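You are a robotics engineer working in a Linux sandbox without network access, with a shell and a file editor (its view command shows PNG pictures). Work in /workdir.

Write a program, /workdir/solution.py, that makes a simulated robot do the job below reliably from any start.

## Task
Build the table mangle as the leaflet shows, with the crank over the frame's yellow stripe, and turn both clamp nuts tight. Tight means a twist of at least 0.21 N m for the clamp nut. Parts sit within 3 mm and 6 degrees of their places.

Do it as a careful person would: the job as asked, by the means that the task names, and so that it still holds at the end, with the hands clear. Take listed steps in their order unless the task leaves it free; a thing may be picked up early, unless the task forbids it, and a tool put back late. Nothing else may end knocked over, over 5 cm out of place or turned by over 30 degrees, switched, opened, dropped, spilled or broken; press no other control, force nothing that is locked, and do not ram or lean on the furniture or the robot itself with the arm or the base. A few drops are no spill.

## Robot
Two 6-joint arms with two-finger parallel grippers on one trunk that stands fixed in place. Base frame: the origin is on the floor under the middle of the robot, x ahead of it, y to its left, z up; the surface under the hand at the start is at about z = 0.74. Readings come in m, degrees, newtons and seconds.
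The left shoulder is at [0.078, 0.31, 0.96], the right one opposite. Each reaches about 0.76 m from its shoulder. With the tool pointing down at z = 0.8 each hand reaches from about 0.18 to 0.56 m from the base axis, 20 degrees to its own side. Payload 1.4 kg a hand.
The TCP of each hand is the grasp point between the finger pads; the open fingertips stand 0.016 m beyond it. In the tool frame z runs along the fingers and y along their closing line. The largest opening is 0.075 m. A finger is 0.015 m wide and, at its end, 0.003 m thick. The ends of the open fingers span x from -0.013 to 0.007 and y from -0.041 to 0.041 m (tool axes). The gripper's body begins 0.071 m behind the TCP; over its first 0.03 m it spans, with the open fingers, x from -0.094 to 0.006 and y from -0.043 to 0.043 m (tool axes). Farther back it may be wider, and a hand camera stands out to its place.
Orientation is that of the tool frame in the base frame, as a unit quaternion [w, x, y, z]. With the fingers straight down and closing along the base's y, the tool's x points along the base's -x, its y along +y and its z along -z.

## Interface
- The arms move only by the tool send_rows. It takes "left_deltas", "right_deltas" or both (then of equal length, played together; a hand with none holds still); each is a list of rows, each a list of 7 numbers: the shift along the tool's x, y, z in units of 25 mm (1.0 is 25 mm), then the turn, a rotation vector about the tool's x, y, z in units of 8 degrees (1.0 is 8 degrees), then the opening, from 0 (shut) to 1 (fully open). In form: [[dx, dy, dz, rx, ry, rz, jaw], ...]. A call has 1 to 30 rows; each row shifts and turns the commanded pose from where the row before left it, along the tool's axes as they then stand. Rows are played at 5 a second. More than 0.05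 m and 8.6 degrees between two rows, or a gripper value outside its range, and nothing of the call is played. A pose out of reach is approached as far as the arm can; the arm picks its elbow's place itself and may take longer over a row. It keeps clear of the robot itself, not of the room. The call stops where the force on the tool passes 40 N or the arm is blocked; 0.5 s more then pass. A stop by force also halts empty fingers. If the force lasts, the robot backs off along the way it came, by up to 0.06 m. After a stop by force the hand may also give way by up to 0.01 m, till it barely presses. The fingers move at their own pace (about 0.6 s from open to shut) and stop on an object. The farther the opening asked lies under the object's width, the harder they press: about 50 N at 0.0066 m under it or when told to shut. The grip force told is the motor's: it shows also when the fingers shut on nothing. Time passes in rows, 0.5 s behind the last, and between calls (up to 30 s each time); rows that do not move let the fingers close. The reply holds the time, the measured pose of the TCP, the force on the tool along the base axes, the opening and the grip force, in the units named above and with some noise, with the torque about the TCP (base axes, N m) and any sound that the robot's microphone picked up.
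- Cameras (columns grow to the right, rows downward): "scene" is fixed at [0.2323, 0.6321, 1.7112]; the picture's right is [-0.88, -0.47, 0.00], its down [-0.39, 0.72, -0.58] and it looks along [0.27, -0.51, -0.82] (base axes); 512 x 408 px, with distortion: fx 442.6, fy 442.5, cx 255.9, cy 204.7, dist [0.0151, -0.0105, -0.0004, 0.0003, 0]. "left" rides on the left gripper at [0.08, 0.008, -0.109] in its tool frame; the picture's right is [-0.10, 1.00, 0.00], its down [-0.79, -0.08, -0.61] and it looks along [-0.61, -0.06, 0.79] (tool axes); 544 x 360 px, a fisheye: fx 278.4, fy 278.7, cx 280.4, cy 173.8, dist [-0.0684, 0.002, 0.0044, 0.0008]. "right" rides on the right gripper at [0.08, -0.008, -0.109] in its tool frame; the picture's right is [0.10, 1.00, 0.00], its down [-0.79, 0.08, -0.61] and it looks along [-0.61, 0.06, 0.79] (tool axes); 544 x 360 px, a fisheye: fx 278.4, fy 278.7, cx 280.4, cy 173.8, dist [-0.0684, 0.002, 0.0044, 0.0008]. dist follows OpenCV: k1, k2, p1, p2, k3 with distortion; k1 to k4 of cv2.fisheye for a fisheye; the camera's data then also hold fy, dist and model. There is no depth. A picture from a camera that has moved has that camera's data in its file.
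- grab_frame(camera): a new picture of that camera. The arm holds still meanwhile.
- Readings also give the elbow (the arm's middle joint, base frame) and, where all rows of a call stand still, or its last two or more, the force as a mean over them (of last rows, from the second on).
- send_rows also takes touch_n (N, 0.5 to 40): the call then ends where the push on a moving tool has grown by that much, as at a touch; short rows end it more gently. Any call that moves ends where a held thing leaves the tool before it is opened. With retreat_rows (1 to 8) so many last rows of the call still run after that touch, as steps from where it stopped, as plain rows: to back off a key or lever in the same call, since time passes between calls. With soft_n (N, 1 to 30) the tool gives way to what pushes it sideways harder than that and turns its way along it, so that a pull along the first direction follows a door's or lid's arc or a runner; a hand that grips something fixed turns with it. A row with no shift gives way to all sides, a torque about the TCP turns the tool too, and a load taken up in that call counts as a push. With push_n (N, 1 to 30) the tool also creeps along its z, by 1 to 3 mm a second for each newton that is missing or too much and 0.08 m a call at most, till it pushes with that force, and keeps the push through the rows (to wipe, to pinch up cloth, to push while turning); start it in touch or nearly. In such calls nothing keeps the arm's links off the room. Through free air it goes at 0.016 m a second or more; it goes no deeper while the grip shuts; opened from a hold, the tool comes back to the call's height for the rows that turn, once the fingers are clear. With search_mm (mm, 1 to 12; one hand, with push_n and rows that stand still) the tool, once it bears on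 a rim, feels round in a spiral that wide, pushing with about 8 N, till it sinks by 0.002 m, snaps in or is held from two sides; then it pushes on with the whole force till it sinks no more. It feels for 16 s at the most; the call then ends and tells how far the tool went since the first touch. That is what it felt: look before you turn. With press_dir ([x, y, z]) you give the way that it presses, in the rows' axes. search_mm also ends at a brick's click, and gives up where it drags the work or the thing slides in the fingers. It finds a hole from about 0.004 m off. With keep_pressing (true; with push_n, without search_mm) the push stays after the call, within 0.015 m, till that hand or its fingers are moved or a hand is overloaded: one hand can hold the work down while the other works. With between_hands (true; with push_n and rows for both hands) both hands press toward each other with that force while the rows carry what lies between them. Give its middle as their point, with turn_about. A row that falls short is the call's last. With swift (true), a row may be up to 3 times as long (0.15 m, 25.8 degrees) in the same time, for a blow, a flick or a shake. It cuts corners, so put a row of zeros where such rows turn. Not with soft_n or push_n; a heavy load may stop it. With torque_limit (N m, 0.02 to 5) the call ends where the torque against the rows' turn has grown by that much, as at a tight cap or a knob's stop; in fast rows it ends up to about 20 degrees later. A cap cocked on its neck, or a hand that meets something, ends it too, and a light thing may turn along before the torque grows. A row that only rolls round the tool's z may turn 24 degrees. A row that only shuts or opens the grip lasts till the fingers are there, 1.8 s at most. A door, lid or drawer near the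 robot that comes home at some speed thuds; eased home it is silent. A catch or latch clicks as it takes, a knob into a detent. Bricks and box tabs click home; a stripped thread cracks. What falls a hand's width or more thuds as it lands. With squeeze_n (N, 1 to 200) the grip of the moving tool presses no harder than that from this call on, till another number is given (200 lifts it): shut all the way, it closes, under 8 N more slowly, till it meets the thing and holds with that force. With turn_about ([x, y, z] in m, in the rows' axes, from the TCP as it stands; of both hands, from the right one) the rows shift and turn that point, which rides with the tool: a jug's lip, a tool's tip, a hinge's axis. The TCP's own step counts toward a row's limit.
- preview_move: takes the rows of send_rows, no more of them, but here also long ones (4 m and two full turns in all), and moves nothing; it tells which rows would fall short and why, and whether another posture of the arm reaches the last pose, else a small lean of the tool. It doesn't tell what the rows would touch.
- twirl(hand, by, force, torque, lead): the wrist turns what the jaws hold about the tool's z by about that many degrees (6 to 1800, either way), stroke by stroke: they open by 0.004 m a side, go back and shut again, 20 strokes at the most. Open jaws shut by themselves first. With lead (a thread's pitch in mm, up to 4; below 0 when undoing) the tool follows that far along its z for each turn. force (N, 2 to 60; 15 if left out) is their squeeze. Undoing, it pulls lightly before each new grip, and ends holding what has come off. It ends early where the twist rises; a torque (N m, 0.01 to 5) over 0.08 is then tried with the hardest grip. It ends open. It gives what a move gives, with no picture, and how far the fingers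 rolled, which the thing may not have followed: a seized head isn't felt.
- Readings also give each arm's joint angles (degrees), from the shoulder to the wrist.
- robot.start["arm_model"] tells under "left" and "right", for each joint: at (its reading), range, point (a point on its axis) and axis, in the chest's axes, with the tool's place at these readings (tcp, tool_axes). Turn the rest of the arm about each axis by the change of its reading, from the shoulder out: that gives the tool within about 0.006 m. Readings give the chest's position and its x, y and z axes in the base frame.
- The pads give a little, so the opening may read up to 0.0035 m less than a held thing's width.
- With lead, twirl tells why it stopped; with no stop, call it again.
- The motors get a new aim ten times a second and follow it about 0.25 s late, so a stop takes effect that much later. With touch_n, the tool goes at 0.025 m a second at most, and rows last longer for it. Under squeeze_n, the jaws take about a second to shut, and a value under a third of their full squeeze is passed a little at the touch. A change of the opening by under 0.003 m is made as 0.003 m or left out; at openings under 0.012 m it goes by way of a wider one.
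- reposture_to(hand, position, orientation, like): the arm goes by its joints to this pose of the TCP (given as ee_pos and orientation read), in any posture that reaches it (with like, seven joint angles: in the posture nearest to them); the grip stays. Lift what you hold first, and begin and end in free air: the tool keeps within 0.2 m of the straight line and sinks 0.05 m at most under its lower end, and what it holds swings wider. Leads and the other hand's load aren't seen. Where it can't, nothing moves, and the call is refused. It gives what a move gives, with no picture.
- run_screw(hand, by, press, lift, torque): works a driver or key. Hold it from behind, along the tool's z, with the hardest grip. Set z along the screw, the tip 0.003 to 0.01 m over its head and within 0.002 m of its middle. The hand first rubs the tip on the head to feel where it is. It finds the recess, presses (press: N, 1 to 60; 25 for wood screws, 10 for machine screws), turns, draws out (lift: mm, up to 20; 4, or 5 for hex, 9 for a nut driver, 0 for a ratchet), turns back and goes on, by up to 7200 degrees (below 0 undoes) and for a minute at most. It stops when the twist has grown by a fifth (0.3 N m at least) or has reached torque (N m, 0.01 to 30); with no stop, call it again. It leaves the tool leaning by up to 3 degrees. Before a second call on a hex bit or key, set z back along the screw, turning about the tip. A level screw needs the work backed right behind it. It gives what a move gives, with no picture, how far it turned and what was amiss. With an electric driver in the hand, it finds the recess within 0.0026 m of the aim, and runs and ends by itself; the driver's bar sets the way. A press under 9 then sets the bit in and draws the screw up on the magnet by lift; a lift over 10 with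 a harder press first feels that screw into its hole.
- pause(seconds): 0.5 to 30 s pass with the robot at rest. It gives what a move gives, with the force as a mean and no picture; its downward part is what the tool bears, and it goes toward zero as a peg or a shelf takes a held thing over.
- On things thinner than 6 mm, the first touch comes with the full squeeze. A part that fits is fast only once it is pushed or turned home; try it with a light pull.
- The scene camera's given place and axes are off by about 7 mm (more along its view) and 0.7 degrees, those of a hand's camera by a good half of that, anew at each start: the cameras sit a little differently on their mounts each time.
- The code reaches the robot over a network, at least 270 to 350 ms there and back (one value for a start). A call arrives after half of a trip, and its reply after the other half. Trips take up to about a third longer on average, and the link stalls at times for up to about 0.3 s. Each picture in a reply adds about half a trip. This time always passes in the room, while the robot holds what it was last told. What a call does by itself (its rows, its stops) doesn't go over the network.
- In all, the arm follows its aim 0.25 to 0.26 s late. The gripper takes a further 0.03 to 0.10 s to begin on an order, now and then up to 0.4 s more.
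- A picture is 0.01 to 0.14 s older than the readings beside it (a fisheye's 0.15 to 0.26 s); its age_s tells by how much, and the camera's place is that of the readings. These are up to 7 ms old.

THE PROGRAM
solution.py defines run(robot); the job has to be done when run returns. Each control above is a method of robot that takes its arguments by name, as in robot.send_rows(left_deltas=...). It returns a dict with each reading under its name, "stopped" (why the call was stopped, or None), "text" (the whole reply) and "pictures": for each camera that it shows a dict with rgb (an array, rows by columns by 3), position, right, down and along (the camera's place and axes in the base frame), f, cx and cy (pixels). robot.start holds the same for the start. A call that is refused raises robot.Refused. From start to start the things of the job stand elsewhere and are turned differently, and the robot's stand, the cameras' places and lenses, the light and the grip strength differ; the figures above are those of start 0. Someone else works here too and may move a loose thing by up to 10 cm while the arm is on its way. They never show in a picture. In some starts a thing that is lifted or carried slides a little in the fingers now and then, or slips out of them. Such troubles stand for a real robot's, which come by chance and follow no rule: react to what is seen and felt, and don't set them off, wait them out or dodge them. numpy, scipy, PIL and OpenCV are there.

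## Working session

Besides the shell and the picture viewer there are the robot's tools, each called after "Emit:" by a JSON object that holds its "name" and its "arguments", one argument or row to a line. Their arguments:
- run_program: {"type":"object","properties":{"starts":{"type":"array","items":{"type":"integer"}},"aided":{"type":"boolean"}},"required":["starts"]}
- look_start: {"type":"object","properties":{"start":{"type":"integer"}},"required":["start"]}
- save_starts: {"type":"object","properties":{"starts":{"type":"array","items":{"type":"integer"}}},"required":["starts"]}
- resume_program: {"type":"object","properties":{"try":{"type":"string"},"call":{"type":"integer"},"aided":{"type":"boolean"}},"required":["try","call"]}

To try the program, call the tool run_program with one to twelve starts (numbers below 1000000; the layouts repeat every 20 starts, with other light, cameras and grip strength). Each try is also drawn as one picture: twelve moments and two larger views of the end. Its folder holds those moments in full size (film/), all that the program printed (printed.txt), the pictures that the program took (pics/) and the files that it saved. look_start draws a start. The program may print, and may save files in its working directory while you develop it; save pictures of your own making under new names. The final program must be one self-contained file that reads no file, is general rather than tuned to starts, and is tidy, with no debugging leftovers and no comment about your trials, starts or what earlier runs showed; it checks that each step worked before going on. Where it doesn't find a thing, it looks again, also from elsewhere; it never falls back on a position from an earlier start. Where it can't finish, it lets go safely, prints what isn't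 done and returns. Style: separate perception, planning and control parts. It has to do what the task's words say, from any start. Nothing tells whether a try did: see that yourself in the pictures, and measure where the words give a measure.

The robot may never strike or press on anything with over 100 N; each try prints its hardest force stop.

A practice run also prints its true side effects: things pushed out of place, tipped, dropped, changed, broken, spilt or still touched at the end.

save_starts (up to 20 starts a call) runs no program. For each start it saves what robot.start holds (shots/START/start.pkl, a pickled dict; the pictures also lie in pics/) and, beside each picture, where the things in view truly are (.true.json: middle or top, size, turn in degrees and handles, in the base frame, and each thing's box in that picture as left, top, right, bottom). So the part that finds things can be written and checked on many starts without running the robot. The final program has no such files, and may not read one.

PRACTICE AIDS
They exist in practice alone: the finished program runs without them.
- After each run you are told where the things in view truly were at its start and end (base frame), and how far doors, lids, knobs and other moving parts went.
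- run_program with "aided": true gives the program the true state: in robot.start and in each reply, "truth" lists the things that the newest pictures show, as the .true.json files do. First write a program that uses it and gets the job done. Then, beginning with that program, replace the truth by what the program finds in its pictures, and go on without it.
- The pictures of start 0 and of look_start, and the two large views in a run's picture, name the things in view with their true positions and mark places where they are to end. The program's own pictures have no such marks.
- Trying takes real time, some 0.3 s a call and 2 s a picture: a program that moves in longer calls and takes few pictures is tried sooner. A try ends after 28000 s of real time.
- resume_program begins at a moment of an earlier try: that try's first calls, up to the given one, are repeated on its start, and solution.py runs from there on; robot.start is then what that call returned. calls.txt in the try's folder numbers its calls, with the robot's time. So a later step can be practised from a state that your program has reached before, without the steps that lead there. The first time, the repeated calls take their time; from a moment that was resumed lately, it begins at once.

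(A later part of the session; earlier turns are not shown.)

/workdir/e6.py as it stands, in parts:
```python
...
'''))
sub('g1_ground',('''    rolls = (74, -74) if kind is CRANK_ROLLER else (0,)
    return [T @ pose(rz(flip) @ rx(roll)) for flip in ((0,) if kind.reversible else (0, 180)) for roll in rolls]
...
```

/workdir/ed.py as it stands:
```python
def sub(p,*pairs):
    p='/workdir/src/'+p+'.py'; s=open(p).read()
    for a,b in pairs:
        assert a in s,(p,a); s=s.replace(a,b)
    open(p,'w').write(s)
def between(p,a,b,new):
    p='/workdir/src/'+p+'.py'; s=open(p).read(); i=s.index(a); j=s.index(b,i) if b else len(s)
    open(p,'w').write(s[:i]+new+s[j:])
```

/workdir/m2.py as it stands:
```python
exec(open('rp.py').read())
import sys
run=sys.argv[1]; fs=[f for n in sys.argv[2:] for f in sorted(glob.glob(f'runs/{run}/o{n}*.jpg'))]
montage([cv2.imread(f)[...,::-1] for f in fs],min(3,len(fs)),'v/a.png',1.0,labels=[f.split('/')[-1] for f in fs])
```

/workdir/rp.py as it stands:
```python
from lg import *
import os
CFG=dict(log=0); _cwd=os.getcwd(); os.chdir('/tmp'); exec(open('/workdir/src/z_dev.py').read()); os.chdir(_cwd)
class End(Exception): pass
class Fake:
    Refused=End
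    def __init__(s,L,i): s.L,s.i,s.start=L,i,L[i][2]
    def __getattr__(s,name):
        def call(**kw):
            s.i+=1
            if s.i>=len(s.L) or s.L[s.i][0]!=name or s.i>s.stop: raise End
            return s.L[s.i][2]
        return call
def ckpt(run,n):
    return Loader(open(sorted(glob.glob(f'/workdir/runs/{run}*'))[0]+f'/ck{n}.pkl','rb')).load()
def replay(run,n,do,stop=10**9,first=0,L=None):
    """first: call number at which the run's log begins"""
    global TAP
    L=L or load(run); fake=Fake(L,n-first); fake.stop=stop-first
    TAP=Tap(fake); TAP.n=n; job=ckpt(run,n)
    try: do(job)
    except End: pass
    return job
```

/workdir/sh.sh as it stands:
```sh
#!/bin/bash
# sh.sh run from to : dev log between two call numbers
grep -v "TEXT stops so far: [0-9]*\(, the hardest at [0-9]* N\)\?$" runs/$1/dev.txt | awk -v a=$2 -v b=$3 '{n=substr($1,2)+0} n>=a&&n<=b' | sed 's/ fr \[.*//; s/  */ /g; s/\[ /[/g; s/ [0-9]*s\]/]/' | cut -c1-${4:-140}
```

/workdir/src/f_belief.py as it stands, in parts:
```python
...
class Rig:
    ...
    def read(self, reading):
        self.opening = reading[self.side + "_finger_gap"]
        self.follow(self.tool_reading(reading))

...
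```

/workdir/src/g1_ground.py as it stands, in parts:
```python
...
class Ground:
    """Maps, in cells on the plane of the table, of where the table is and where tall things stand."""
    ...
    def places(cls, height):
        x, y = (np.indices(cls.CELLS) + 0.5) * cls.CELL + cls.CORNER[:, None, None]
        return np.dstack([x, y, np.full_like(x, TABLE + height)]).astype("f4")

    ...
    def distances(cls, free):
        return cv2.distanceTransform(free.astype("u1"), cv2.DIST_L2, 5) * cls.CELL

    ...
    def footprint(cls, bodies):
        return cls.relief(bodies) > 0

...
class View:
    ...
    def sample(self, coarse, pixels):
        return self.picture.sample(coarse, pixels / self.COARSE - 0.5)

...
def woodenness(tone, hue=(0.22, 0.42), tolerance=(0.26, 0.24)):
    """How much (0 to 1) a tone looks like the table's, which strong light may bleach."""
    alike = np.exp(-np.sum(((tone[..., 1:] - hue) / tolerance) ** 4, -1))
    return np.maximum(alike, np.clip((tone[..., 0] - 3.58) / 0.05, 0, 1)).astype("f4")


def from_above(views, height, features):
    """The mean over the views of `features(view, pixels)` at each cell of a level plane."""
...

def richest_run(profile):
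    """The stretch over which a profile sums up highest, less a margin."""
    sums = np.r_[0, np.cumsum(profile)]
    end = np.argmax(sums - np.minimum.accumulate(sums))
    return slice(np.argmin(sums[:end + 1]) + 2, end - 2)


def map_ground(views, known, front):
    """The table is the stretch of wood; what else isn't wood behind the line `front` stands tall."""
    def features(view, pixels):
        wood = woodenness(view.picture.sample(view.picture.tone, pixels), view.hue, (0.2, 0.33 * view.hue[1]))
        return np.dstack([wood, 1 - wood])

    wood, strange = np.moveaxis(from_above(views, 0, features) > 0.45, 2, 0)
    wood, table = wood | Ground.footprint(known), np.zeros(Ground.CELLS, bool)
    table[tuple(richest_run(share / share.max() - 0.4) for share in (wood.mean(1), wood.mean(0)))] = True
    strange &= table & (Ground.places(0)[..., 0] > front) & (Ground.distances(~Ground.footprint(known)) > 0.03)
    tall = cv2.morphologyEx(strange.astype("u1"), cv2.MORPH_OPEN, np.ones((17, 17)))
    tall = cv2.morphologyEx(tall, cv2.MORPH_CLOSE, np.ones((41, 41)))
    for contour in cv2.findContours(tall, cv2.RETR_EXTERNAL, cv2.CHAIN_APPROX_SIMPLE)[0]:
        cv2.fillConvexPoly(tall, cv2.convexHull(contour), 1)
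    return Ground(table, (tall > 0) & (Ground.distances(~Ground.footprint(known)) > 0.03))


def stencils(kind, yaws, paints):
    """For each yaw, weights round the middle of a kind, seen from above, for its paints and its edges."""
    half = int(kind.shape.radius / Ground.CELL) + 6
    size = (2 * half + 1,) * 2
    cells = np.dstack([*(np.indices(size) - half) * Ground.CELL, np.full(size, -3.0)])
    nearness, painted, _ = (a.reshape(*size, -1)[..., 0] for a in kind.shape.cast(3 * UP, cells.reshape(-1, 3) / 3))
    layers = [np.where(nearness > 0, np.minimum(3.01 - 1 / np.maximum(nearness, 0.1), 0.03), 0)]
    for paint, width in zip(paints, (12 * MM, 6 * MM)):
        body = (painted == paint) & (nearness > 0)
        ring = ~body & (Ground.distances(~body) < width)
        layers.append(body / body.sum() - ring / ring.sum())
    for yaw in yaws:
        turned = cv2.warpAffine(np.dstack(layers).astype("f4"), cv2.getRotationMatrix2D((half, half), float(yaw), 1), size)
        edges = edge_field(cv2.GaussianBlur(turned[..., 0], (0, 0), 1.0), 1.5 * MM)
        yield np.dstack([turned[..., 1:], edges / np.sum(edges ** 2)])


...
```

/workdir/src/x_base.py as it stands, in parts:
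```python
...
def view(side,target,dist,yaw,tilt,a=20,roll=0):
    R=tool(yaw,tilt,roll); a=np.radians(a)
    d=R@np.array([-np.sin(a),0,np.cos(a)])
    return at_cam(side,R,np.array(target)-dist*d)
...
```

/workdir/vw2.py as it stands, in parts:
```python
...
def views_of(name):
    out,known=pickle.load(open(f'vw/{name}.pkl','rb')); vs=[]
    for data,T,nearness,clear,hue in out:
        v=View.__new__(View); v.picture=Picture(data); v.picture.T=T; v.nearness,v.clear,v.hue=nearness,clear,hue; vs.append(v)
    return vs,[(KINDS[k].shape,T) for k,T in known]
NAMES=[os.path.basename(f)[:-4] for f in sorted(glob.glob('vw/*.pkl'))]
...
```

```bash
cd /workdir; cat > e8.py <<'EOF'
from ed import *
sub('g1_ground',('''def map_ground(views, known, front):
    """The table is the stretch of wood; what else isn't wood behind the line `front` stands tall."""
    def features(view, pixels):
        wood = woodenness(view.picture.sample(view.picture.tone, pixels), view.hue, (0.2, 0.33 * view.hue[1]))
        return np.dstack([wood, 1 - wood])

    wood, strange = np.moveaxis(from_above(views, 0, features) > 0.45, 2, 0)
    wood, table = wood | Ground.footprint(known), np.zeros(Ground.CELLS, bool)
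''','''def brink(tone):
    """The row at which the sharpest straight step in tone runs across; 0 if there is none."""
    steps = np.percentile(np.linalg.norm(tone[4:] - tone[:-4], axis=2), 28, axis=1)
    return np.argmax(steps) + 2 if steps.max() > 0.15 else 0


def within_brinks(tone):
    """The cells inside the near, the right and the left edge of the table."""
    near = brink(tone[:160, 120:-120])
    strip, inside = tone[near + 2:near + 160].swapaxes(0, 1), np.zeros(Ground.CELLS, bool)
    inside[near:, brink(strip[:200]):len(strip) - brink(strip[::-1][:200])] = True
    return inside


def map_ground(views, known, front):
    """The table is the stretch of wood; what else isn't wood behind the line `front` stands tall."""
    def features(view, pixels):
        tone = view.picture.sample(view.picture.tone, pixels)
        wood = woodenness(tone, view.hue, (0.2, 0.33 * view.hue[1]))
        return np.dstack([wood, 1 - wood, tone])

    means, table = from_above(views, 0, features), np.zeros(Ground.CELLS, bool)
    wood, strange = np.moveaxis(means[..., :2] > 0.45, 2, 0)
    wood = (wood | Ground.footprint(known)) & within_brinks(means[..., 2:] / (means[..., :2].sum(2, keepdims=True) + 1e-6))
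'''))
EOF
cat > vw4.py <<'EOF'
exec(open('vw2.py').read().split("if __name__")[0])
res={}
for name in NAMES:
    vs,known=views_of(name); g=map_ground(vs,known,known[0][1][0,3]+.08); xs=np.nonzero(g.table.any(1))[0]; ys=np.nonzero(g.table.any(0))[0]
    res.setdefault(int(name[9:])%20,[]).append((int(100+2.5*xs[0]),int(100+2.5*xs[-1]),int(-800+2.5*ys[0]),int(-800+2.5*ys[-1])))
for k in sorted(res): print(k,*res[k])
EOF
python e8.py; python vw4.py
```

```text
0 (290, 892, -630, 722) (290, 892, -630, 722) (292, 892, -630, 725)
1 (340, 892, -620, 722) (340, 892, -617, 720) (340, 892, -620, 722) (337, 892, -620, 720)
2 (340, 892, -727, 622) (340, 892, -725, 625) (342, 892, -737, 622) (342, 892, -722, 622)
3 (340, 892, -625, 720) (342, 892, -612, 720) (340, 892, -627, 722) (337, 892, -630, 722)
4 (242, 892, -722, 620) (242, 892, -727, 620)
5 (242, 892, -727, 622) (245, 892, -727, 622)
6 (290, 892, -627, 722) (290, 892, -627, 722) (292, 892, -632, 725)
7 (242, 892, -727, 625) (242, 892, -727, 625) (242, 892, -737, 622) (242, 892, -725, 620)
8 (192, 872, -667, 680) (192, 875, -677, 680) (192, 877, -675, 680) (195, 875, -677, 675)
9 (242, 892, -775, 572) (242, 850, -775, 572) (242, 892, -775, 572)
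10 (292, 892, -677, 672) (292, 892, -455, 672)
11 (242, 892, -725, 620) (242, 892, -725, 622) (242, 892, -725, 622)
12 (242, 892, -780, 572) (242, 892, -780, 570)
13 (290, 892, -622, 725) (290, 892, -622, 725)
14 (242, 892, -730, 620)
15 (240, 892, -527, 792) (240, 892, -527, 792) (240, 892, -527, 792) (240, 892, -525, 792) (240, 892, -525, 792)
16 (290, 892, -730, 620)
17 (340, 892, -732, 620)
18 (385, 892, -725, 620) (390, 892, -725, 622) (390, 892, -722, 622)
19 (292, 892, -777, 572) (290, 892, -772, 572) (292, 892, -777, 572)
```

```bash
cd /workdir; ./sh.sh 046_start75 735 760 150 | grep -v "spot . frame"; echo ...; ./sh.sh 046_start75 800 853 150 | grep -v "spot . frame"; echo; ./sh.sh 046_start69 636 660 150 | grep -v "spot . frame"
```

```text
[735] twist 0.02 yaw -22.6 gap 27.7
[739] jaws right 29.3 F 14.7
[740] twist 0.04 yaw -22.4 gap 28.9
[743] spot r clamp nut True sc 0.45 n 142 su 1.1 err [-2.7 -0.3 0.8]
[743] nut [-109.4 -22.4 181.2] [(0.928, -35.0), (0.923, -157.0)]
[745] jaws right 28.1 F 13.8
[746] twist 0.07 yaw -22.4 gap 27.7
[750] jaws right 27.7 F 14.7
[751] twist 0.06 yaw -22.5 gap 28.1
[755] jaws right 0.4 F 0.1
[755] SETBACK the fingers didn't close on a clamp nut
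[757] jaws right 16.4 F 0.1
[757] ===== tighten clamp nut
[760] spot r clamp nut True sc 0.38 n 131 su 0.9 err [-2.8 -0.6 0.5]
[760] nut [-109.7 -22.2 179.9] [(0.927, 83.0), (0.923, -157.0)]
...
[801] jaws right 28.9 F 14.9
[802] twist 0.05 yaw -22.8 gap 28.5
[806] jaws right 29.3 F 15.8
[807] twist 0.05 yaw -22.5 gap 29.3
[811] jaws right 28.5 F 14.9
[812] twist 0.05 yaw -22.6 gap 28.1
[816] jaws right 27.7 F 14.8
[817] twist 0.07 yaw -22.1 gap 27.7
[820] spot r clamp nut True sc 0.48 n 136 su 1.0 err [-2.8 -0.6 1.1]
[820] nut [-109.9 -22.1 177.5] [(0.924, -22.0), (0.923, -157.0)]
[822] STOPPED stopped in row 2 (right hand): the held thing left the tool; the commanded pose is now the measured one
[822] TEXT stops so far: 5 | stopped in row 2 (right hand): the held thing left the tool; the commanded pose is now the measured one
[822] jaws right 0.0 F 29.6
[822] SETBACK the fingers didn't close on a clamp nut
[824] jaws right 16.0 F 0.1
[824] ===== tighten clamp nut
[826] spot r clamp nut True sc 0.49 n 130 su 1.0 err [-2.6 -0.9 0.3]
[826] nut [-110.1 -22.2 176.7] [(0.924, -21.0), (0.923, -157.0)]
[829] jaws right 28.5 F 55.7
[830] twist -0.01 yaw 83.0 gap 28.5
[831] twist 0.05 yaw 68.1 gap 28.5
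[832] twist 0.11 yaw 53.8 gap 28.5
[833] twist 0.06 yaw 38.5 gap 28.5
[834] twist 0.08 yaw 23.6 gap 28.5
[835] twist 0.01 yaw 8.6 gap 28.5
[836] twist 0.05 yaw -6.3 gap 28.5
[837] twist 0.01 yaw -21.9 gap 28.5
[841] jaws right 29.3 F 14.4
[842] twist 0.16 yaw -21.9 gap 28.9
[846] jaws right 28.5 F 54.6
[847] twist 0.48 yaw 85.8 gap 28.5
[848] twist 0.55 yaw 84.1 gap 28.5
[852] spot r clamp nut True sc 0.55 n 129 su 0.5 err [-2.5 -1. 0.7]
[852] nut [-110.3 -22.2 176.1] [(0.923, 167.0), (0.923, -157.0)]
[853] NOTE fitted 12 tight 2
[853] end, cpu 107

[636] jaws right 28.9 F 15.0
[637] twist 0.05 yaw -60.0 gap 28.7
[641] jaws right 27.9 F 14.6
[642] twist 0.04 yaw -60.1 gap 27.9
[646] jaws right 27.7 F 15.8
[647] twist 0.04 yaw -59.6 gap 27.7
[650] spot r clamp nut True sc 0.48 n 136 su 1.0 err [0.5 0.5 2. ]
[650] nut [110.3 22. 179.6] [(0.923, 103.0), (0.925, -96.0)]
[652] jaws right 0.6 F 0.1
[652] SETBACK the fingers didn't close on a clamp nut
[654] jaws right 16.5 F 0.1
[654] ===== tighten clamp nut
[656] spot r clamp nut True sc 0.48 n 124 su 1.4 err [0.4 0. 0.7]
[656] nut [110.7 21.9 178.2] [(0.923, 103.0), (0.925, -97.0)]
[659] jaws right 28.9 F 55.3
[660] twist 0.05 yaw 83.4 gap 28.9
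```

```bash
cd /workdir; cat > e9.py <<'EOF'
from ed import *
between('g1_ground','def richest_run','def stencils','''def brink(tone, wood):
    """The first row of the table: behind the sharpest straight step in tone, or else where the wood begins."""
    steps = np.percentile(np.linalg.norm(tone[4:] - tone[:-4], axis=2), 28, axis=1)
    if steps.max() > 0.15:
        return np.argmax(steps) + 4
    share = wood.mean(1)
    return np.argmin(np.r_[0, np.cumsum(share - 0.4 * share.max())]) + 2


def table_cells(tone, wood):
    """The cells inside the near, the right and the left edge of the table."""
    near, table = brink(tone[:160, 120:-120], wood[:160]), np.zeros(Ground.CELLS, bool)
    strips = [image[near:near + 160].swapaxes(0, 1) for image in (tone, wood)]
    right, left = (brink(*(strip[::way][:200] for strip in strips)) for way in (1, -1))
    table[near:-2, right:-left] = True
    return table


def map_ground(views, known, front):
    """Maps the table. What isn't wood on it, nor known, behind the line `front` stands tall."""
    def features(view, pixels):
        tone = view.picture.sample(view.picture.tone, pixels)
        wood = woodenness(tone, view.hue, (0.2, 0.33 * view.hue[1]))
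        return np.dstack([wood, 1 - wood, tone])

    means, covered = from_above(views, 0, features), Ground.footprint(known)
    wood, strange = np.moveaxis(means[..., :2] > 0.45, 2, 0)
    table = table_cells(means[..., 2:] / (means[..., :2].sum(2, keepdims=True) + 1e-6), wood | covered)
    unknown = Ground.distances(~covered) > 0.03
    strange &= table & unknown & (Ground.places(0)[..., 0] > front)
    tall = cv2.morphologyEx(strange.astype("u1"), cv2.MORPH_OPEN, np.ones((17, 17)))
    tall = cv2.morphologyEx(tall, cv2.MORPH_CLOSE, np.ones((41, 41)))
    for contour in cv2.findContours(tall, cv2.RETR_EXTERNAL, cv2.CHAIN_APPROX_SIMPLE)[0]:
        cv2.fillConvexPoly(tall, cv2.convexHull(contour), 1)
    return Ground(table, (tall > 0) & unknown)


''')
EOF
python e9.py; grep -n "^def stencils" -B3 src/g1_ground.py; python vw4.py | cut -c1-140; cat > vw5.py <<'EOF'
exec(open('vw2.py').read().split("if __name__")[0])
ims=[]
for name in [n for n in NAMES if n[:3] in sys.argv[1:] or n in sys.argv[1:]]:
    vs,known=views_of(name); g=map_ground(vs,known,known[0][1][0,3]+.08)
    im=from_above(vs,0,lambda v,p:v.picture.sample(v.picture.rgb,p)).clip(0,255).astype('u1')
    for m,c in ((g.table,(0,255,255)),(g.tall_distance==0,(255,0,0))): im[m&~cv2.erode(m.astype('u1'),np.ones((5,5))).astype(bool)]=c
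    im=cv2.resize(np.ascontiguousarray(im[::-1,::-1]),(400,200),interpolation=cv2.INTER_AREA); cv2.putText(im,name[9:],(2,195),0,.5,(255,0,255),1); ims.append(im)
while len(ims)%4: ims.append(ims[0]*0)
cv2.imwrite('v/a.png',np.vstack([np.hstack(ims[i:i+4]) for i in range(0,len(ims),4)])[...,::-1])
EOF
python vw5.py 046 040_start58 040_start59 040_start68 035_start23 035_start19 040_start41
```

```text
176-    return Ground(table, (tall > 0) & unknown)
177-
178-
179:def stencils(kind, yaws, paints):
0 (290, 892, -632, 725) (290, 892, -632, 722) (292, 892, -632, 727)
1 (340, 892, -622, 725) (340, 892, -620, 722) (340, 892, -620, 722) (337, 892, -620, 720)
2 (340, 892, -727, 622) (340, 892, -725, 625) (342, 892, -737, 622) (342, 892, -722, 622)
3 (340, 892, -630, 722) (342, 892, -780, 722) (340, 892, -627, 722) (337, 892, -630, 722)
4 (242, 892, -722, 622) (242, 892, -730, 622)
5 (242, 892, -727, 622) (245, 892, -727, 622)
6 (290, 892, -627, 725) (290, 892, -630, 725) (292, 892, -632, 727)
7 (242, 892, -727, 625) (242, 892, -727, 625) (242, 892, -737, 622) (242, 892, -725, 622)
8 (192, 892, -672, 680) (192, 892, -677, 680) (192, 892, -675, 682) (195, 892, -677, 677)
9 (242, 892, -777, 575) (242, 892, -777, 572) (242, 892, -775, 572)
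10 (292, 892, -677, 675) (292, 892, -672, 672)
11 (242, 892, -727, 622) (242, 892, -725, 625) (242, 892, -725, 622)
12 (242, 892, -780, 572) (242, 892, -780, 572)
13 (290, 892, -625, 725) (290, 892, -622, 725)
14 (242, 892, -730, 622)
15 (240, 892, -527, 792) (240, 892, -527, 792) (240, 892, -527, 792) (240, 892, -527, 792) (240, 892, -525, 792)
16 (290, 892, -730, 622)
17 (340, 892, -732, 622)
18 (385, 892, -727, 622) (390, 892, -725, 622) (390, 892, -725, 622)
19 (292, 892, -777, 572) (290, 892, -772, 575) (292, 892, -777, 572)
```

View /workdir/v/a.png

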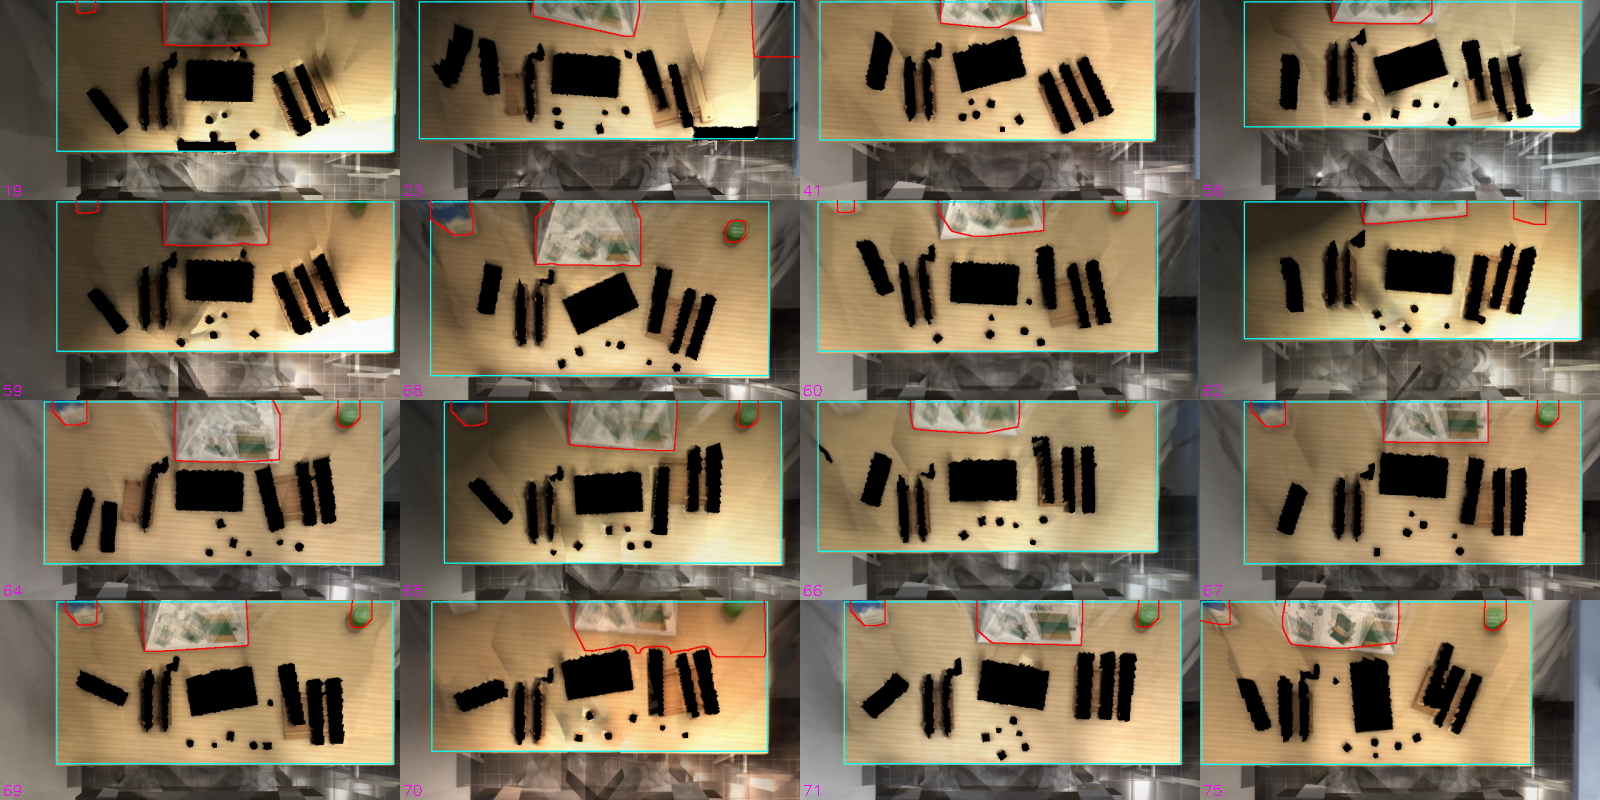

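```bash
cd /workdir; python - <<'EOF'
from ed import *
sub('g1_ground',('''behind the sharpest straight step in tone, or else where the wood begins."""''','''behind the last sharp, straight step in tone, or else where the wood begins."""'''),
('return np.argmax(steps) + 4','return np.flatnonzero(steps > max(0.15, 0.6 * steps.max()))[-1] + 3'))
EOF
python vw4.py | awk '{printf "%s %s%s%s%s %s%s%s%s | ", $1,$2,$3,$4,$5,$6,$7,$8,$9} NR%3==0{print ""}'; echo; ./sh.sh 046_start62 414 458 150 | grep -v "spot . frame"; python m2.py 046_start62 41 42 43 44 >/dev/null; ls runs/046_start62/o4[1-4]*
```

```text
0 (292,892,-632,722) (292,892,-627,722) | 1 (340,892,-622,725) (342,892,-620,722) | 2 (342,892,-725,622) (342,892,-725,625) | 
3 (340,892,-625,720) (342,892,-627,722) | 4 (245,892,-722,620) (242,892,-727,622) | 5 (242,892,-727,622) (245,892,-727,622) | 
6 (290,892,-627,722) (290,892,-627,725) | 7 (242,892,-727,622) (245,892,-727,622) | 8 (192,892,-672,680) (192,892,-677,680) | 
9 (242,892,-775,572) (242,892,-775,572) | 10 (292,892,-675,675) (292,892,-670,672) | 11 (242,892,-727,620) (242,892,-722,622) | 
12 (242,892,-780,572) (242,892,-780,572) | 13 (292,892,-622,722) (292,892,-622,725) | 14 (245,892,-727,622)  | 
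15 (240,892,-527,792) (240,892,-525,792) | 16 (290,892,-730,620)  | 17 (342,892,-732,620)  | 
18 (387,892,-725,620) (390,892,-725,622) | 19 (295,892,-777,572) (290,892,-770,572) | 
[414] align 2 calls, miss [-2.5 -2.4 -0.8] [-2.5 -2.4 -0.8]
[415] spot r rubber spring True sc 0.59 n 20 su 0.3 err [-2.7 2.8 1.3]
[416] rest [-2.5 -0.7 1. ]
[417] rub [-1.9 -0.4 0.9]
[418] rub [-1.3 -0.4 0.1]
[419] rub [-1.3 -0.3 -0.2]
[420] rub [-0.1 -0.3 -1.3]
[421] rub [0.1 1.4 -0.9]
[422] rub [1.9 4.3 -2.5]
[423] rub [0.8 2.1 -1.6]
[426] spot r rubber spring True sc 0.18 n 35 su 0.7 / sc 0.66 n 40 su 1.1 mo [1.6 -2.8 3. 0.7 -2.1 0. ] err [-0.3 1.3 1.3]
[427] align 1 calls, miss [-0.1 1.3 0.4] [-0.1 1.3 0.4]
[428] spot r rubber spring True sc 0.24 n 19 su 0.5 / sc 0.61 n 35 su 0.3 mo [-0.3 0.3 0.7 1.2 -1.6 0. ] err [-2.1 2.7 0.2]
[429] rest [0.8 1.2 0.9]
[430] rub [1.1 0.8 1. ]
[431] rub [1.3 0.4 0.7]
[432] rub [1.3 0.5 0.4]
[433] rub [1.3 0.5 0.4]
[434] rub [1.5 0.3 0.5]
[435] rub [1.7 -0.6 -0.3]
[436] rub [-0.6 -2.8 0.4]
[438] SETBACK a rubber spring doesn't go in
[438] put_aside right
[438] set_down right right (30, 0, 0) cost 0.4
[440] spot r rubber spring True sc 0.74 n 42 su 0.7 err [-2.2 0.6 2.4]
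[441] lower [1.9 0. -0.3]
[441] let_go right
[443] jaws right 22.6 F 0.0
[445] spot r rubber spring True sc 0.42 n 82 su 1.4 / sc 0.44 n 81 su 0.6 err [-0.3 1.3 -0.4]
[445] ===== fit_part rubber spring
[445] offset [125.5 -149.1] ends [124.7 -14. -149.1] [124.7 -14. -149.1]
[445] take rubber spring right (45, 0, 0) cost 2.4
[448] spot r rubber spring False sc 0.20 n 79 su 1.2 / sc 0.20 n 78 su 0.9 err [-0.3 1.5 -0.4]
[448] look_around right rubber spring
[448] turn_to right rubber spring
[450] spot r rubber spring True sc 0.27 n 67 su 2.4 / sc 0.29 n 67 su 0.3 err [0.5 1.1 -0.5]
[454] jaws right 0.8 F 0.0
[454] SETBACK the fingers didn't close on a rubber spring
[456] jaws right 16.8 F 0.1
[456] survey
runs/046_start62/o410_spring.jpg
runs/046_start62/o412_frame.jpg
runs/046_start62/o412_spring.jpg
runs/046_start62/o415_frame.jpg
runs/046_start62/o415_spring.jpg
runs/046_start62/o426_frame.jpg
runs/046_start62/o426_spring.jpg
runs/046_start62/o428_spring.jpg
runs/046_start62/o440_frame.jpg
runs/046_start62/o440_spring.jpg
runs/046_start62/o445_frame.jpg
runs/046_start62/o445_spring.jpg
runs/046_start62/o448_frame.jpg
runs/046_start62/o448_spring.jpg
```

```bash
cd /workdir; grep -n "spring" runs/046_start62/dev.txt | sed -n 1,200p | awk -F'] ' '{print $1"] "$2 $3}' | awk '$1 ~ /\[(3[4-9]|40|41[0-4])/' | cut -c1-130 | head -40; python - <<'EOF'
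import cv2,numpy as np,glob
fs=sorted(glob.glob('/workdir/runs/046_start62/o3[5-9]*_spring.jpg')+glob.glob('/workdir/runs/046_start62/o4[0-5]*_spring.jpg'))[-15:]
ims=[]
for f in fs:
    i=cv2.resize(cv2.imread(f),(300,300)); cv2.putText(i,f[-15:-11],(2,15),0,.5,(255,0,255),1); ims.append(i)
while len(ims)%5: ims.append(ims[0]*0)
cv2.imwrite('/workdir/v/a.png',np.vstack([np.hstack(ims[i:i+5]) for i in range(0,len(ims),5)]))
EOF
```

```text
411:[340 984s] turn_to right rubber spring
416:[342 989s] ===== set_upright rubber spring
417:[342 989s] ===== carry rubber spring right (15, 0, -6) cost 3.1
418:[342 989s] take rubber spring right (15, 0, -6) cost 3.1
421:[345 1009s]   spot r rubber spring True sc 0.40 n 75 su 1.3 / sc 0.41 n 76 su 0.8 err [1.9 1.4 1. fr [ 0.3  2.2 -0.3]
426:[349 1019s]   spot r rubber spring True sc 0.35 n 73 su 0.5 / sc 0.40 n 76 su 0.7 mo [ 0.8  0.   1.   0.4  3.7 -2. err [2.  2.
430:[351 1026s]   spot r rubber spring True sc 0.37 n 73 su 0.4 / sc 0.40 n 73 su 0.4 err [ 1.3 -1.   1.2fr [ 0.7  2.2 -0.3]
438:[356 1036s]   spot r rubber spring True sc 0.47 n 78 su 0.6 / sc 0.47 n 78 su 0.5 err [ 2.1 -0.9  1.1fr [ 0.8  2.2 -0.4]
439:[356 1036s] ===== set_upright rubber spring
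440:[356 1036s] ===== carry rubber spring right (45, 0, -7.5) cost 4.4
441:[356 1036s] take rubber spring right (45, 0, -7.5) cost 4.4
444:[358 1043s]   spot r rubber spring True sc 0.35 n 85 su 2.6 / sc 0.41 n 90 su 0.5 mo [ 2.5 -0.3  0.  -0.   0.1  1.4err [ 0.1 -
450:[362 1054s]   spot r rubber spring False sc 0.22 n 84 su 1.3 / sc 0.28 n 84 su 0.8 mo [-1.9  1.  -1.5 -1.5  2.4 -2.3err [ 0.4 
453:[364 1060s]   spot r rubber spring True sc 0.28 n 82 su 1.3 / sc 0.29 n 79 su 0.8 err [ 1.2 -1.2  2.2fr [ 0.8  2.2 -0.3]
461:[369 1071s]   spot r rubber spring True sc 0.30 n 73 su 1.0 / sc 0.30 n 73 su 0.4 err [ 2.  -0.6 -0.5fr [ 0.8  2.1 -0.3]
462:[369 1071s] ===== fit_part rubber spring
464:[369 1071s] take rubber spring right (30, 0, 0) cost 1.1
467:[372 1081s]   spot r rubber spring False sc 0.19 n 76 su 2.0 / sc 0.28 n 77 su 0.8 mo [-0.2 -4.7 -0.3  0.  -0.1 -0. err [ 2.  
468:[372 1081s] look_around right rubber spring
469:[372 1081s] turn_to right rubber spring
471:[374 1084s]   spot r rubber spring True sc 0.28 n 67 su 0.9 / sc 0.28 n 67 su 0.2 err [ 1.8 -0.8 -0.5fr [ 0.8  2.1 -0.3]
477:[379 1101s]   spot r rubber spring True sc 0.25 n 57 su 2.3 / sc 0.57 n 54 su 3.5 mo [ -0.2  -3.6   1.1 -23.7   6.7  -0. err [
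482:[382 1113s]   spot r rubber spring True sc 0.60 n 50 su 0.6 err [-0.6  1.3  1.2fr [ 0.8  2.  -0.3]
485:[384 1120s]   spot r rubber spring True sc 0.35 n 35 su 0.4 / sc 0.68 n 26 su 0.6 mo [-1.1  2.1  0.2 -1.5  0.3  0. err [0.5 3.
489:[386 1126s]   spot r rubber spring True sc 0.77 n 20 su 0.2 err [1.1 3.6 1.4fr [ 0.9  2.  -0.3]
508:[397 1163s]   spot r rubber spring True sc 0.54 n 40 su 0.9 / sc 0.61 n 49 su 0.6 mo [-0.7 -2.8 -0.1  0.9  0.1 -0. err [-0.1  
512:[399 1171s]   spot r rubber spring True sc 0.79 n 25 su 0.5 err [-1.5  3.4  1.6fr [ 1.   1.7 -0.3]
531:[410 1209s]   spot r rubber spring True sc 0.58 n 38 su 0.6 err [-1.2  2.8  2. fr [ 1.1  1.4 -0.3]
535:[412 1216s]   spot r rubber spring True sc 0.62 n 22 su 0.5 err [-2.2  4.1  1.6fr [ 2.6  2.9 -0.4]
```

View /workdir/v/a.png

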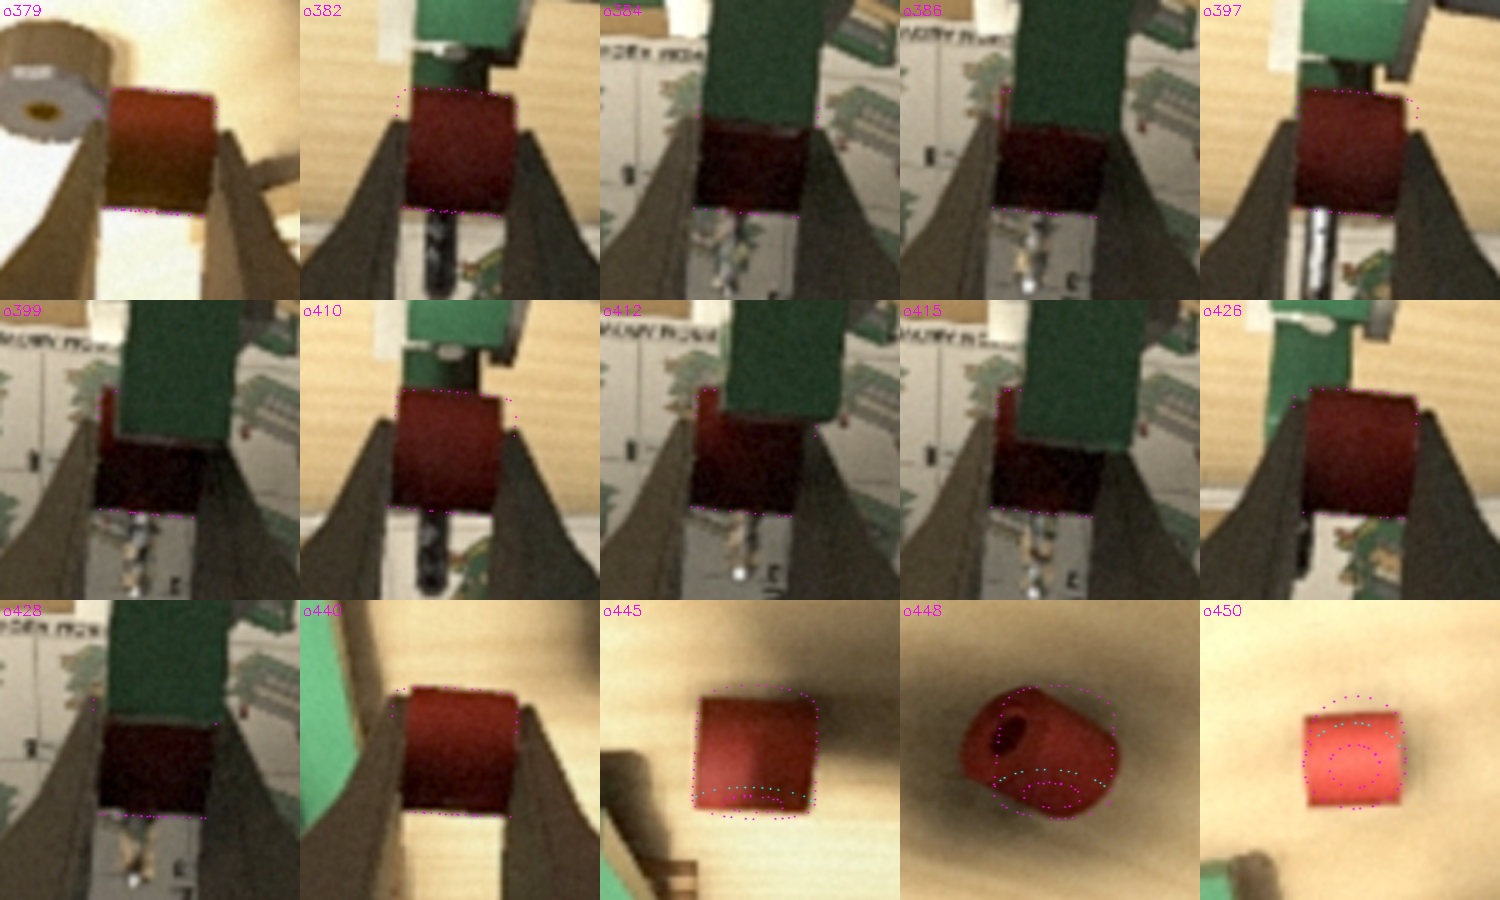

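```bash
cd /workdir; grep -n "def on_trial" -B1 -A14 src/f_belief.py; sed -n 166,208p src/f_belief.py; grep -n "def ways_to_lie" -A14 src/g1_ground.py;  grep -n "def somewhere_near" -A8 src/*.py; grep -n "^class Fit" -A75 src/e_vision.py
```

```text
20-    @contextlib.contextmanager
21:    def on_trial(self):
22-        """What is learnt within is forgotten again."""
23-        cov, states = self.cov.copy(), [dict(vars(member)) for member in self.members]
24-        yield
25-        self.cov = cov
26-        for member, state in zip(self.members, states):
27-            vars(member).update(state)
28-
29-    def rewrite(self, at, J, noise):
30-        """The unknowns `at` become J times all unknowns, plus noise."""
31-        rows = J @ self.cov
32-        self.cov[at], self.cov[:, at] = rows, rows.T
33-        self.cov[at, at] = rows @ J.T + noise
34-
35-    def learn(self, camera, thing, fit):
class Thing(Body):
    """A thing of the job. It rides on the base, on a hand, or on the frame once it is fitted.

    tried: the arms and holds used on it; not_at: lies and poses at which the fingers closed on nothing;
    stiff: a nut that a light grip doesn't turn."""

    def __init__(self, belief, kind):
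        super().__init__(belief, None, np.eye(4), np.zeros((6, 6)))
        self.kind, self.seat, self.lost, self.stiff, self.tight = kind, None, True, False, False
        self.tried, self.not_at, self.fell_from = [], [], None

    @property
    def body(self):
        return self.kind.shape, self.pose()


def lying(kind, T, millimetres, degrees):
    """The covariance of a thing's pose where it lies on something level."""
    tilt = 0.3 * degrees if kind is BAR else 0.02 if kind is FRAME else 0.3
    cov = spread(np.array([millimetres, millimetres, 0.1 if kind is FRAME else 0.4 if kind.small else 1.5]),
                 np.array([tilt, tilt, degrees]))
    if kind is CRANK_ROLLER:
        cov[3:, 3:] += np.outer(T[:3, 0], T[:3, 0]) * np.radians(degrees) ** 2
    return in_own_axes(kind, T[:3, :3].T, cov)


def somewhere_near(kind, slack):
    """The covariance of the first guess at a pose, with that slack (mm) in its height."""
    along, across, turn = {FRAME: (12, 12, 4), RACK: (12, 12, 3), ROLLER_REST: (12, 12, 3)}.get(
        kind, (4, 4, 8) if kind.small else (7, 4, 2))
    tilt = 0.3 if kind.small else 0.6 * slack
    return in_own_axes(kind, np.eye(3), spread(np.array([along, across, slack]),
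                                               np.array([8 if kind is CRANK_ROLLER else tilt, tilt, turn])))


def in_own_axes(kind, R, cov):
    """Turns a covariance by R, and leaves out a turn that doesn't show."""
    A = adjoint(pose(R))
    if kind.spin is not None and kind is not CRANK_ROLLER:
        A[3 + kind.spin] = 0
    return A @ cov @ A.T


218:def ways_to_lie(kind, T):
219-    """The poses that a thing may have at a likely place."""
220-    rolls = (74, -74) if kind is CRANK_ROLLER else (0,)
221-    flips = range(0, 360, 360 if kind.reversible else 180 if kind is kind.proper else 30)
222-    return [T @ pose(rz(flip) @ rx(roll)) for flip in flips for roll in rolls]
223-
224-
225-def fallen_poses(views, kind, T, known, count):
226-    """Poses for a part that fell from T and lies, level or not, on whatever was below."""
227-    relief, random = np.maximum(Ground.relief(known), TABLE), np.random.default_rng(0)
228-    body = next(solid for solid in kind.shape.solids if solid.paint == kind.paint).points
229-    spots = random.uniform(body.min(0), body.max(0), (150, 3))
230-    novelties, best = [view.novelty(kind.paint) for view in views], np.array([[*T[:2, 3], heading(T), 0, 0]])
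231-    for width in np.outer([1, 0.5, 0.3, 0.2, 0.12, 0.08], [0.04, 0.04, 25, 10, 70 if kind is CRANK_ROLLER else 18]):
232-        tries = best[random.integers(len(best), size=2000)] + random.normal(size=(2000, 5)) * width
src/f_belief.py:192:def somewhere_near(kind, slack):
src/f_belief.py-193-    """The covariance of the first guess at a pose, with that slack (mm) in its height."""
src/f_belief.py-194-    along, across, turn = {FRAME: (12, 12, 4), RACK: (12, 12, 3), ROLLER_REST: (12, 12, 3)}.get(
src/f_belief.py-195-        kind, (4, 4, 8) if kind.small else (7, 4, 2))
src/f_belief.py-196-    tilt = 0.3 if kind.small else 0.6 * slack
src/f_belief.py-197-    return in_own_axes(kind, np.eye(3), spread(np.array([along, across, slack]),
src/f_belief.py-198-                                               np.array([8 if kind is CRANK_ROLLER else tilt, tilt, turn])))
src/f_belief.py-199-
src/f_belief.py-200-
210:class Fit:
211-    """A shape fitted to a picture: its pose T in the camera, the share `score` of its edges that
212-    are borne out, and the curvature and slope of their likelihood over small motions."""
213-
214-    def __init__(self, picture, shape, T, cov, others):
215-        stiffness = np.linalg.inv(cov + 1e-12 * np.eye(6))
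216-        self.motion = rough_fit(picture, shape, T, cov, others)
217-        self.score = self.count = self.surprise = 0
218-        for reach, slack in ((6, 2.5), (4, 1.4), (3, 0.9)):
219-            self.T = T @ screw(self.motion)
220-            outline = Outline(picture, shape, self.T, others, every=2.5)
221-            if len(outline) < 10:
222-                self.score = 0
223-                return
224-            outline.measure(picture, reach)
225-            J = np.einsum("na,nai->ni", outline.across, outline.flow(picture, self.T))
226-            for _ in range(4):
227-                miss, weight = outline.match(picture, self.T, slack)
228-                self.score = weight @ outline.weight / outline.weight.sum()
229-                self.weigh(np.c_[J, outline.outward, outline.outward * outline.scale], miss,
230-                           weight * outline.weight / (0.25 + 0.25 * outline.scale ** 2))
231-                self.motion += np.linalg.solve(self.curvature + stiffness, self.slope - stiffness @ self.motion)
232-                before, self.T = self.T, T @ screw(self.motion)
233-        # Long edges fit wherever a part lies along them, so its ends have to be borne out as well.
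234-        lengthwise = outline.weight * (J[:, 0] * MM / outline.scale) ** 2
235-        self.score = min(self.score, (2.5 * weight @ lengthwise + 1.5 * self.score) / (lengthwise.sum() + 1.5))
236-        self.T, self.outline, self.count = before, outline, outline.weight.sum()
237-        self.surprise = np.sqrt(self.motion @ stiffness @ self.motion)
238-
239-    def weigh(self, J, miss, weight):
240-        """Sums up the edges; the outline may be a little swollen or shrunk, in pixels and in truth."""
241-        H, g = J.T @ (J * weight[:, None]), J.T @ (weight * miss)
242-        share = H[:6, 6:] @ np.linalg.inv(H[6:, 6:] + np.eye(2) / 0.2 ** 2)
243-        self.curvature, self.slope = H[:6, :6] - share @ H[6:, :6], g[:6] - share @ g[6:]
244-
245-
```

```bash
cd /workdir && ls src bak && wc -l src/*.py && cat mk.py ed.py
```

```text
bak:
src_039
src_040
src_046

src:
a_geometry.py
b_kinematics.py
c_solids.py
d_shapes.py
e_vision.py
f_belief.py
g1_ground.py
g2_sight.py
h_planning.py
i_control.py
j_job.py
x_base.py
x_params.py
z_dev.py
   116 src/a_geometry.py
    76 src/b_kinematics.py
   104 src/c_solids.py
   160 src/d_shapes.py
   245 src/e_vision.py
   208 src/f_belief.py
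   249 src/g1_ground.py
   184 src/g2_sight.py
   523 src/h_planning.py
   162 src/i_control.py
   657 src/j_job.py
    76 src/x_base.py
    59 src/x_params.py
   278 src/z_dev.py
  3097 total
import glob,sys
def mk(**cfg):
    src='\n'.join(open(f).read().rstrip('\n')+'\n\n' for f in sorted(glob.glob('/workdir/src/[a-w]*_*.py'))).rstrip('\n')+'\n'
    if cfg: src+='\nCFG = '+repr(cfg)+'\n'+open('/workdir/src/z_dev.py').read()
    compile(src,'solution.py','exec'); open('/workdir/solution.py','w').write(src)
if __name__=='__main__': mk(**eval('dict('+' '.join(sys.argv[1:])+')'))
def sub(p,*pairs):
    p='/workdir/src/'+p+'.py'; s=open(p).read()
    for a,b in pairs:
        assert a in s,(p,a); s=s.replace(a,b)
    open(p,'w').write(s)
def between(p,a,b,new):
    p='/workdir/src/'+p+'.py'; s=open(p).read(); i=s.index(a); j=s.index(b,i) if b else len(s)
    open(p,'w').write(s[:i]+new+s[j:])
```

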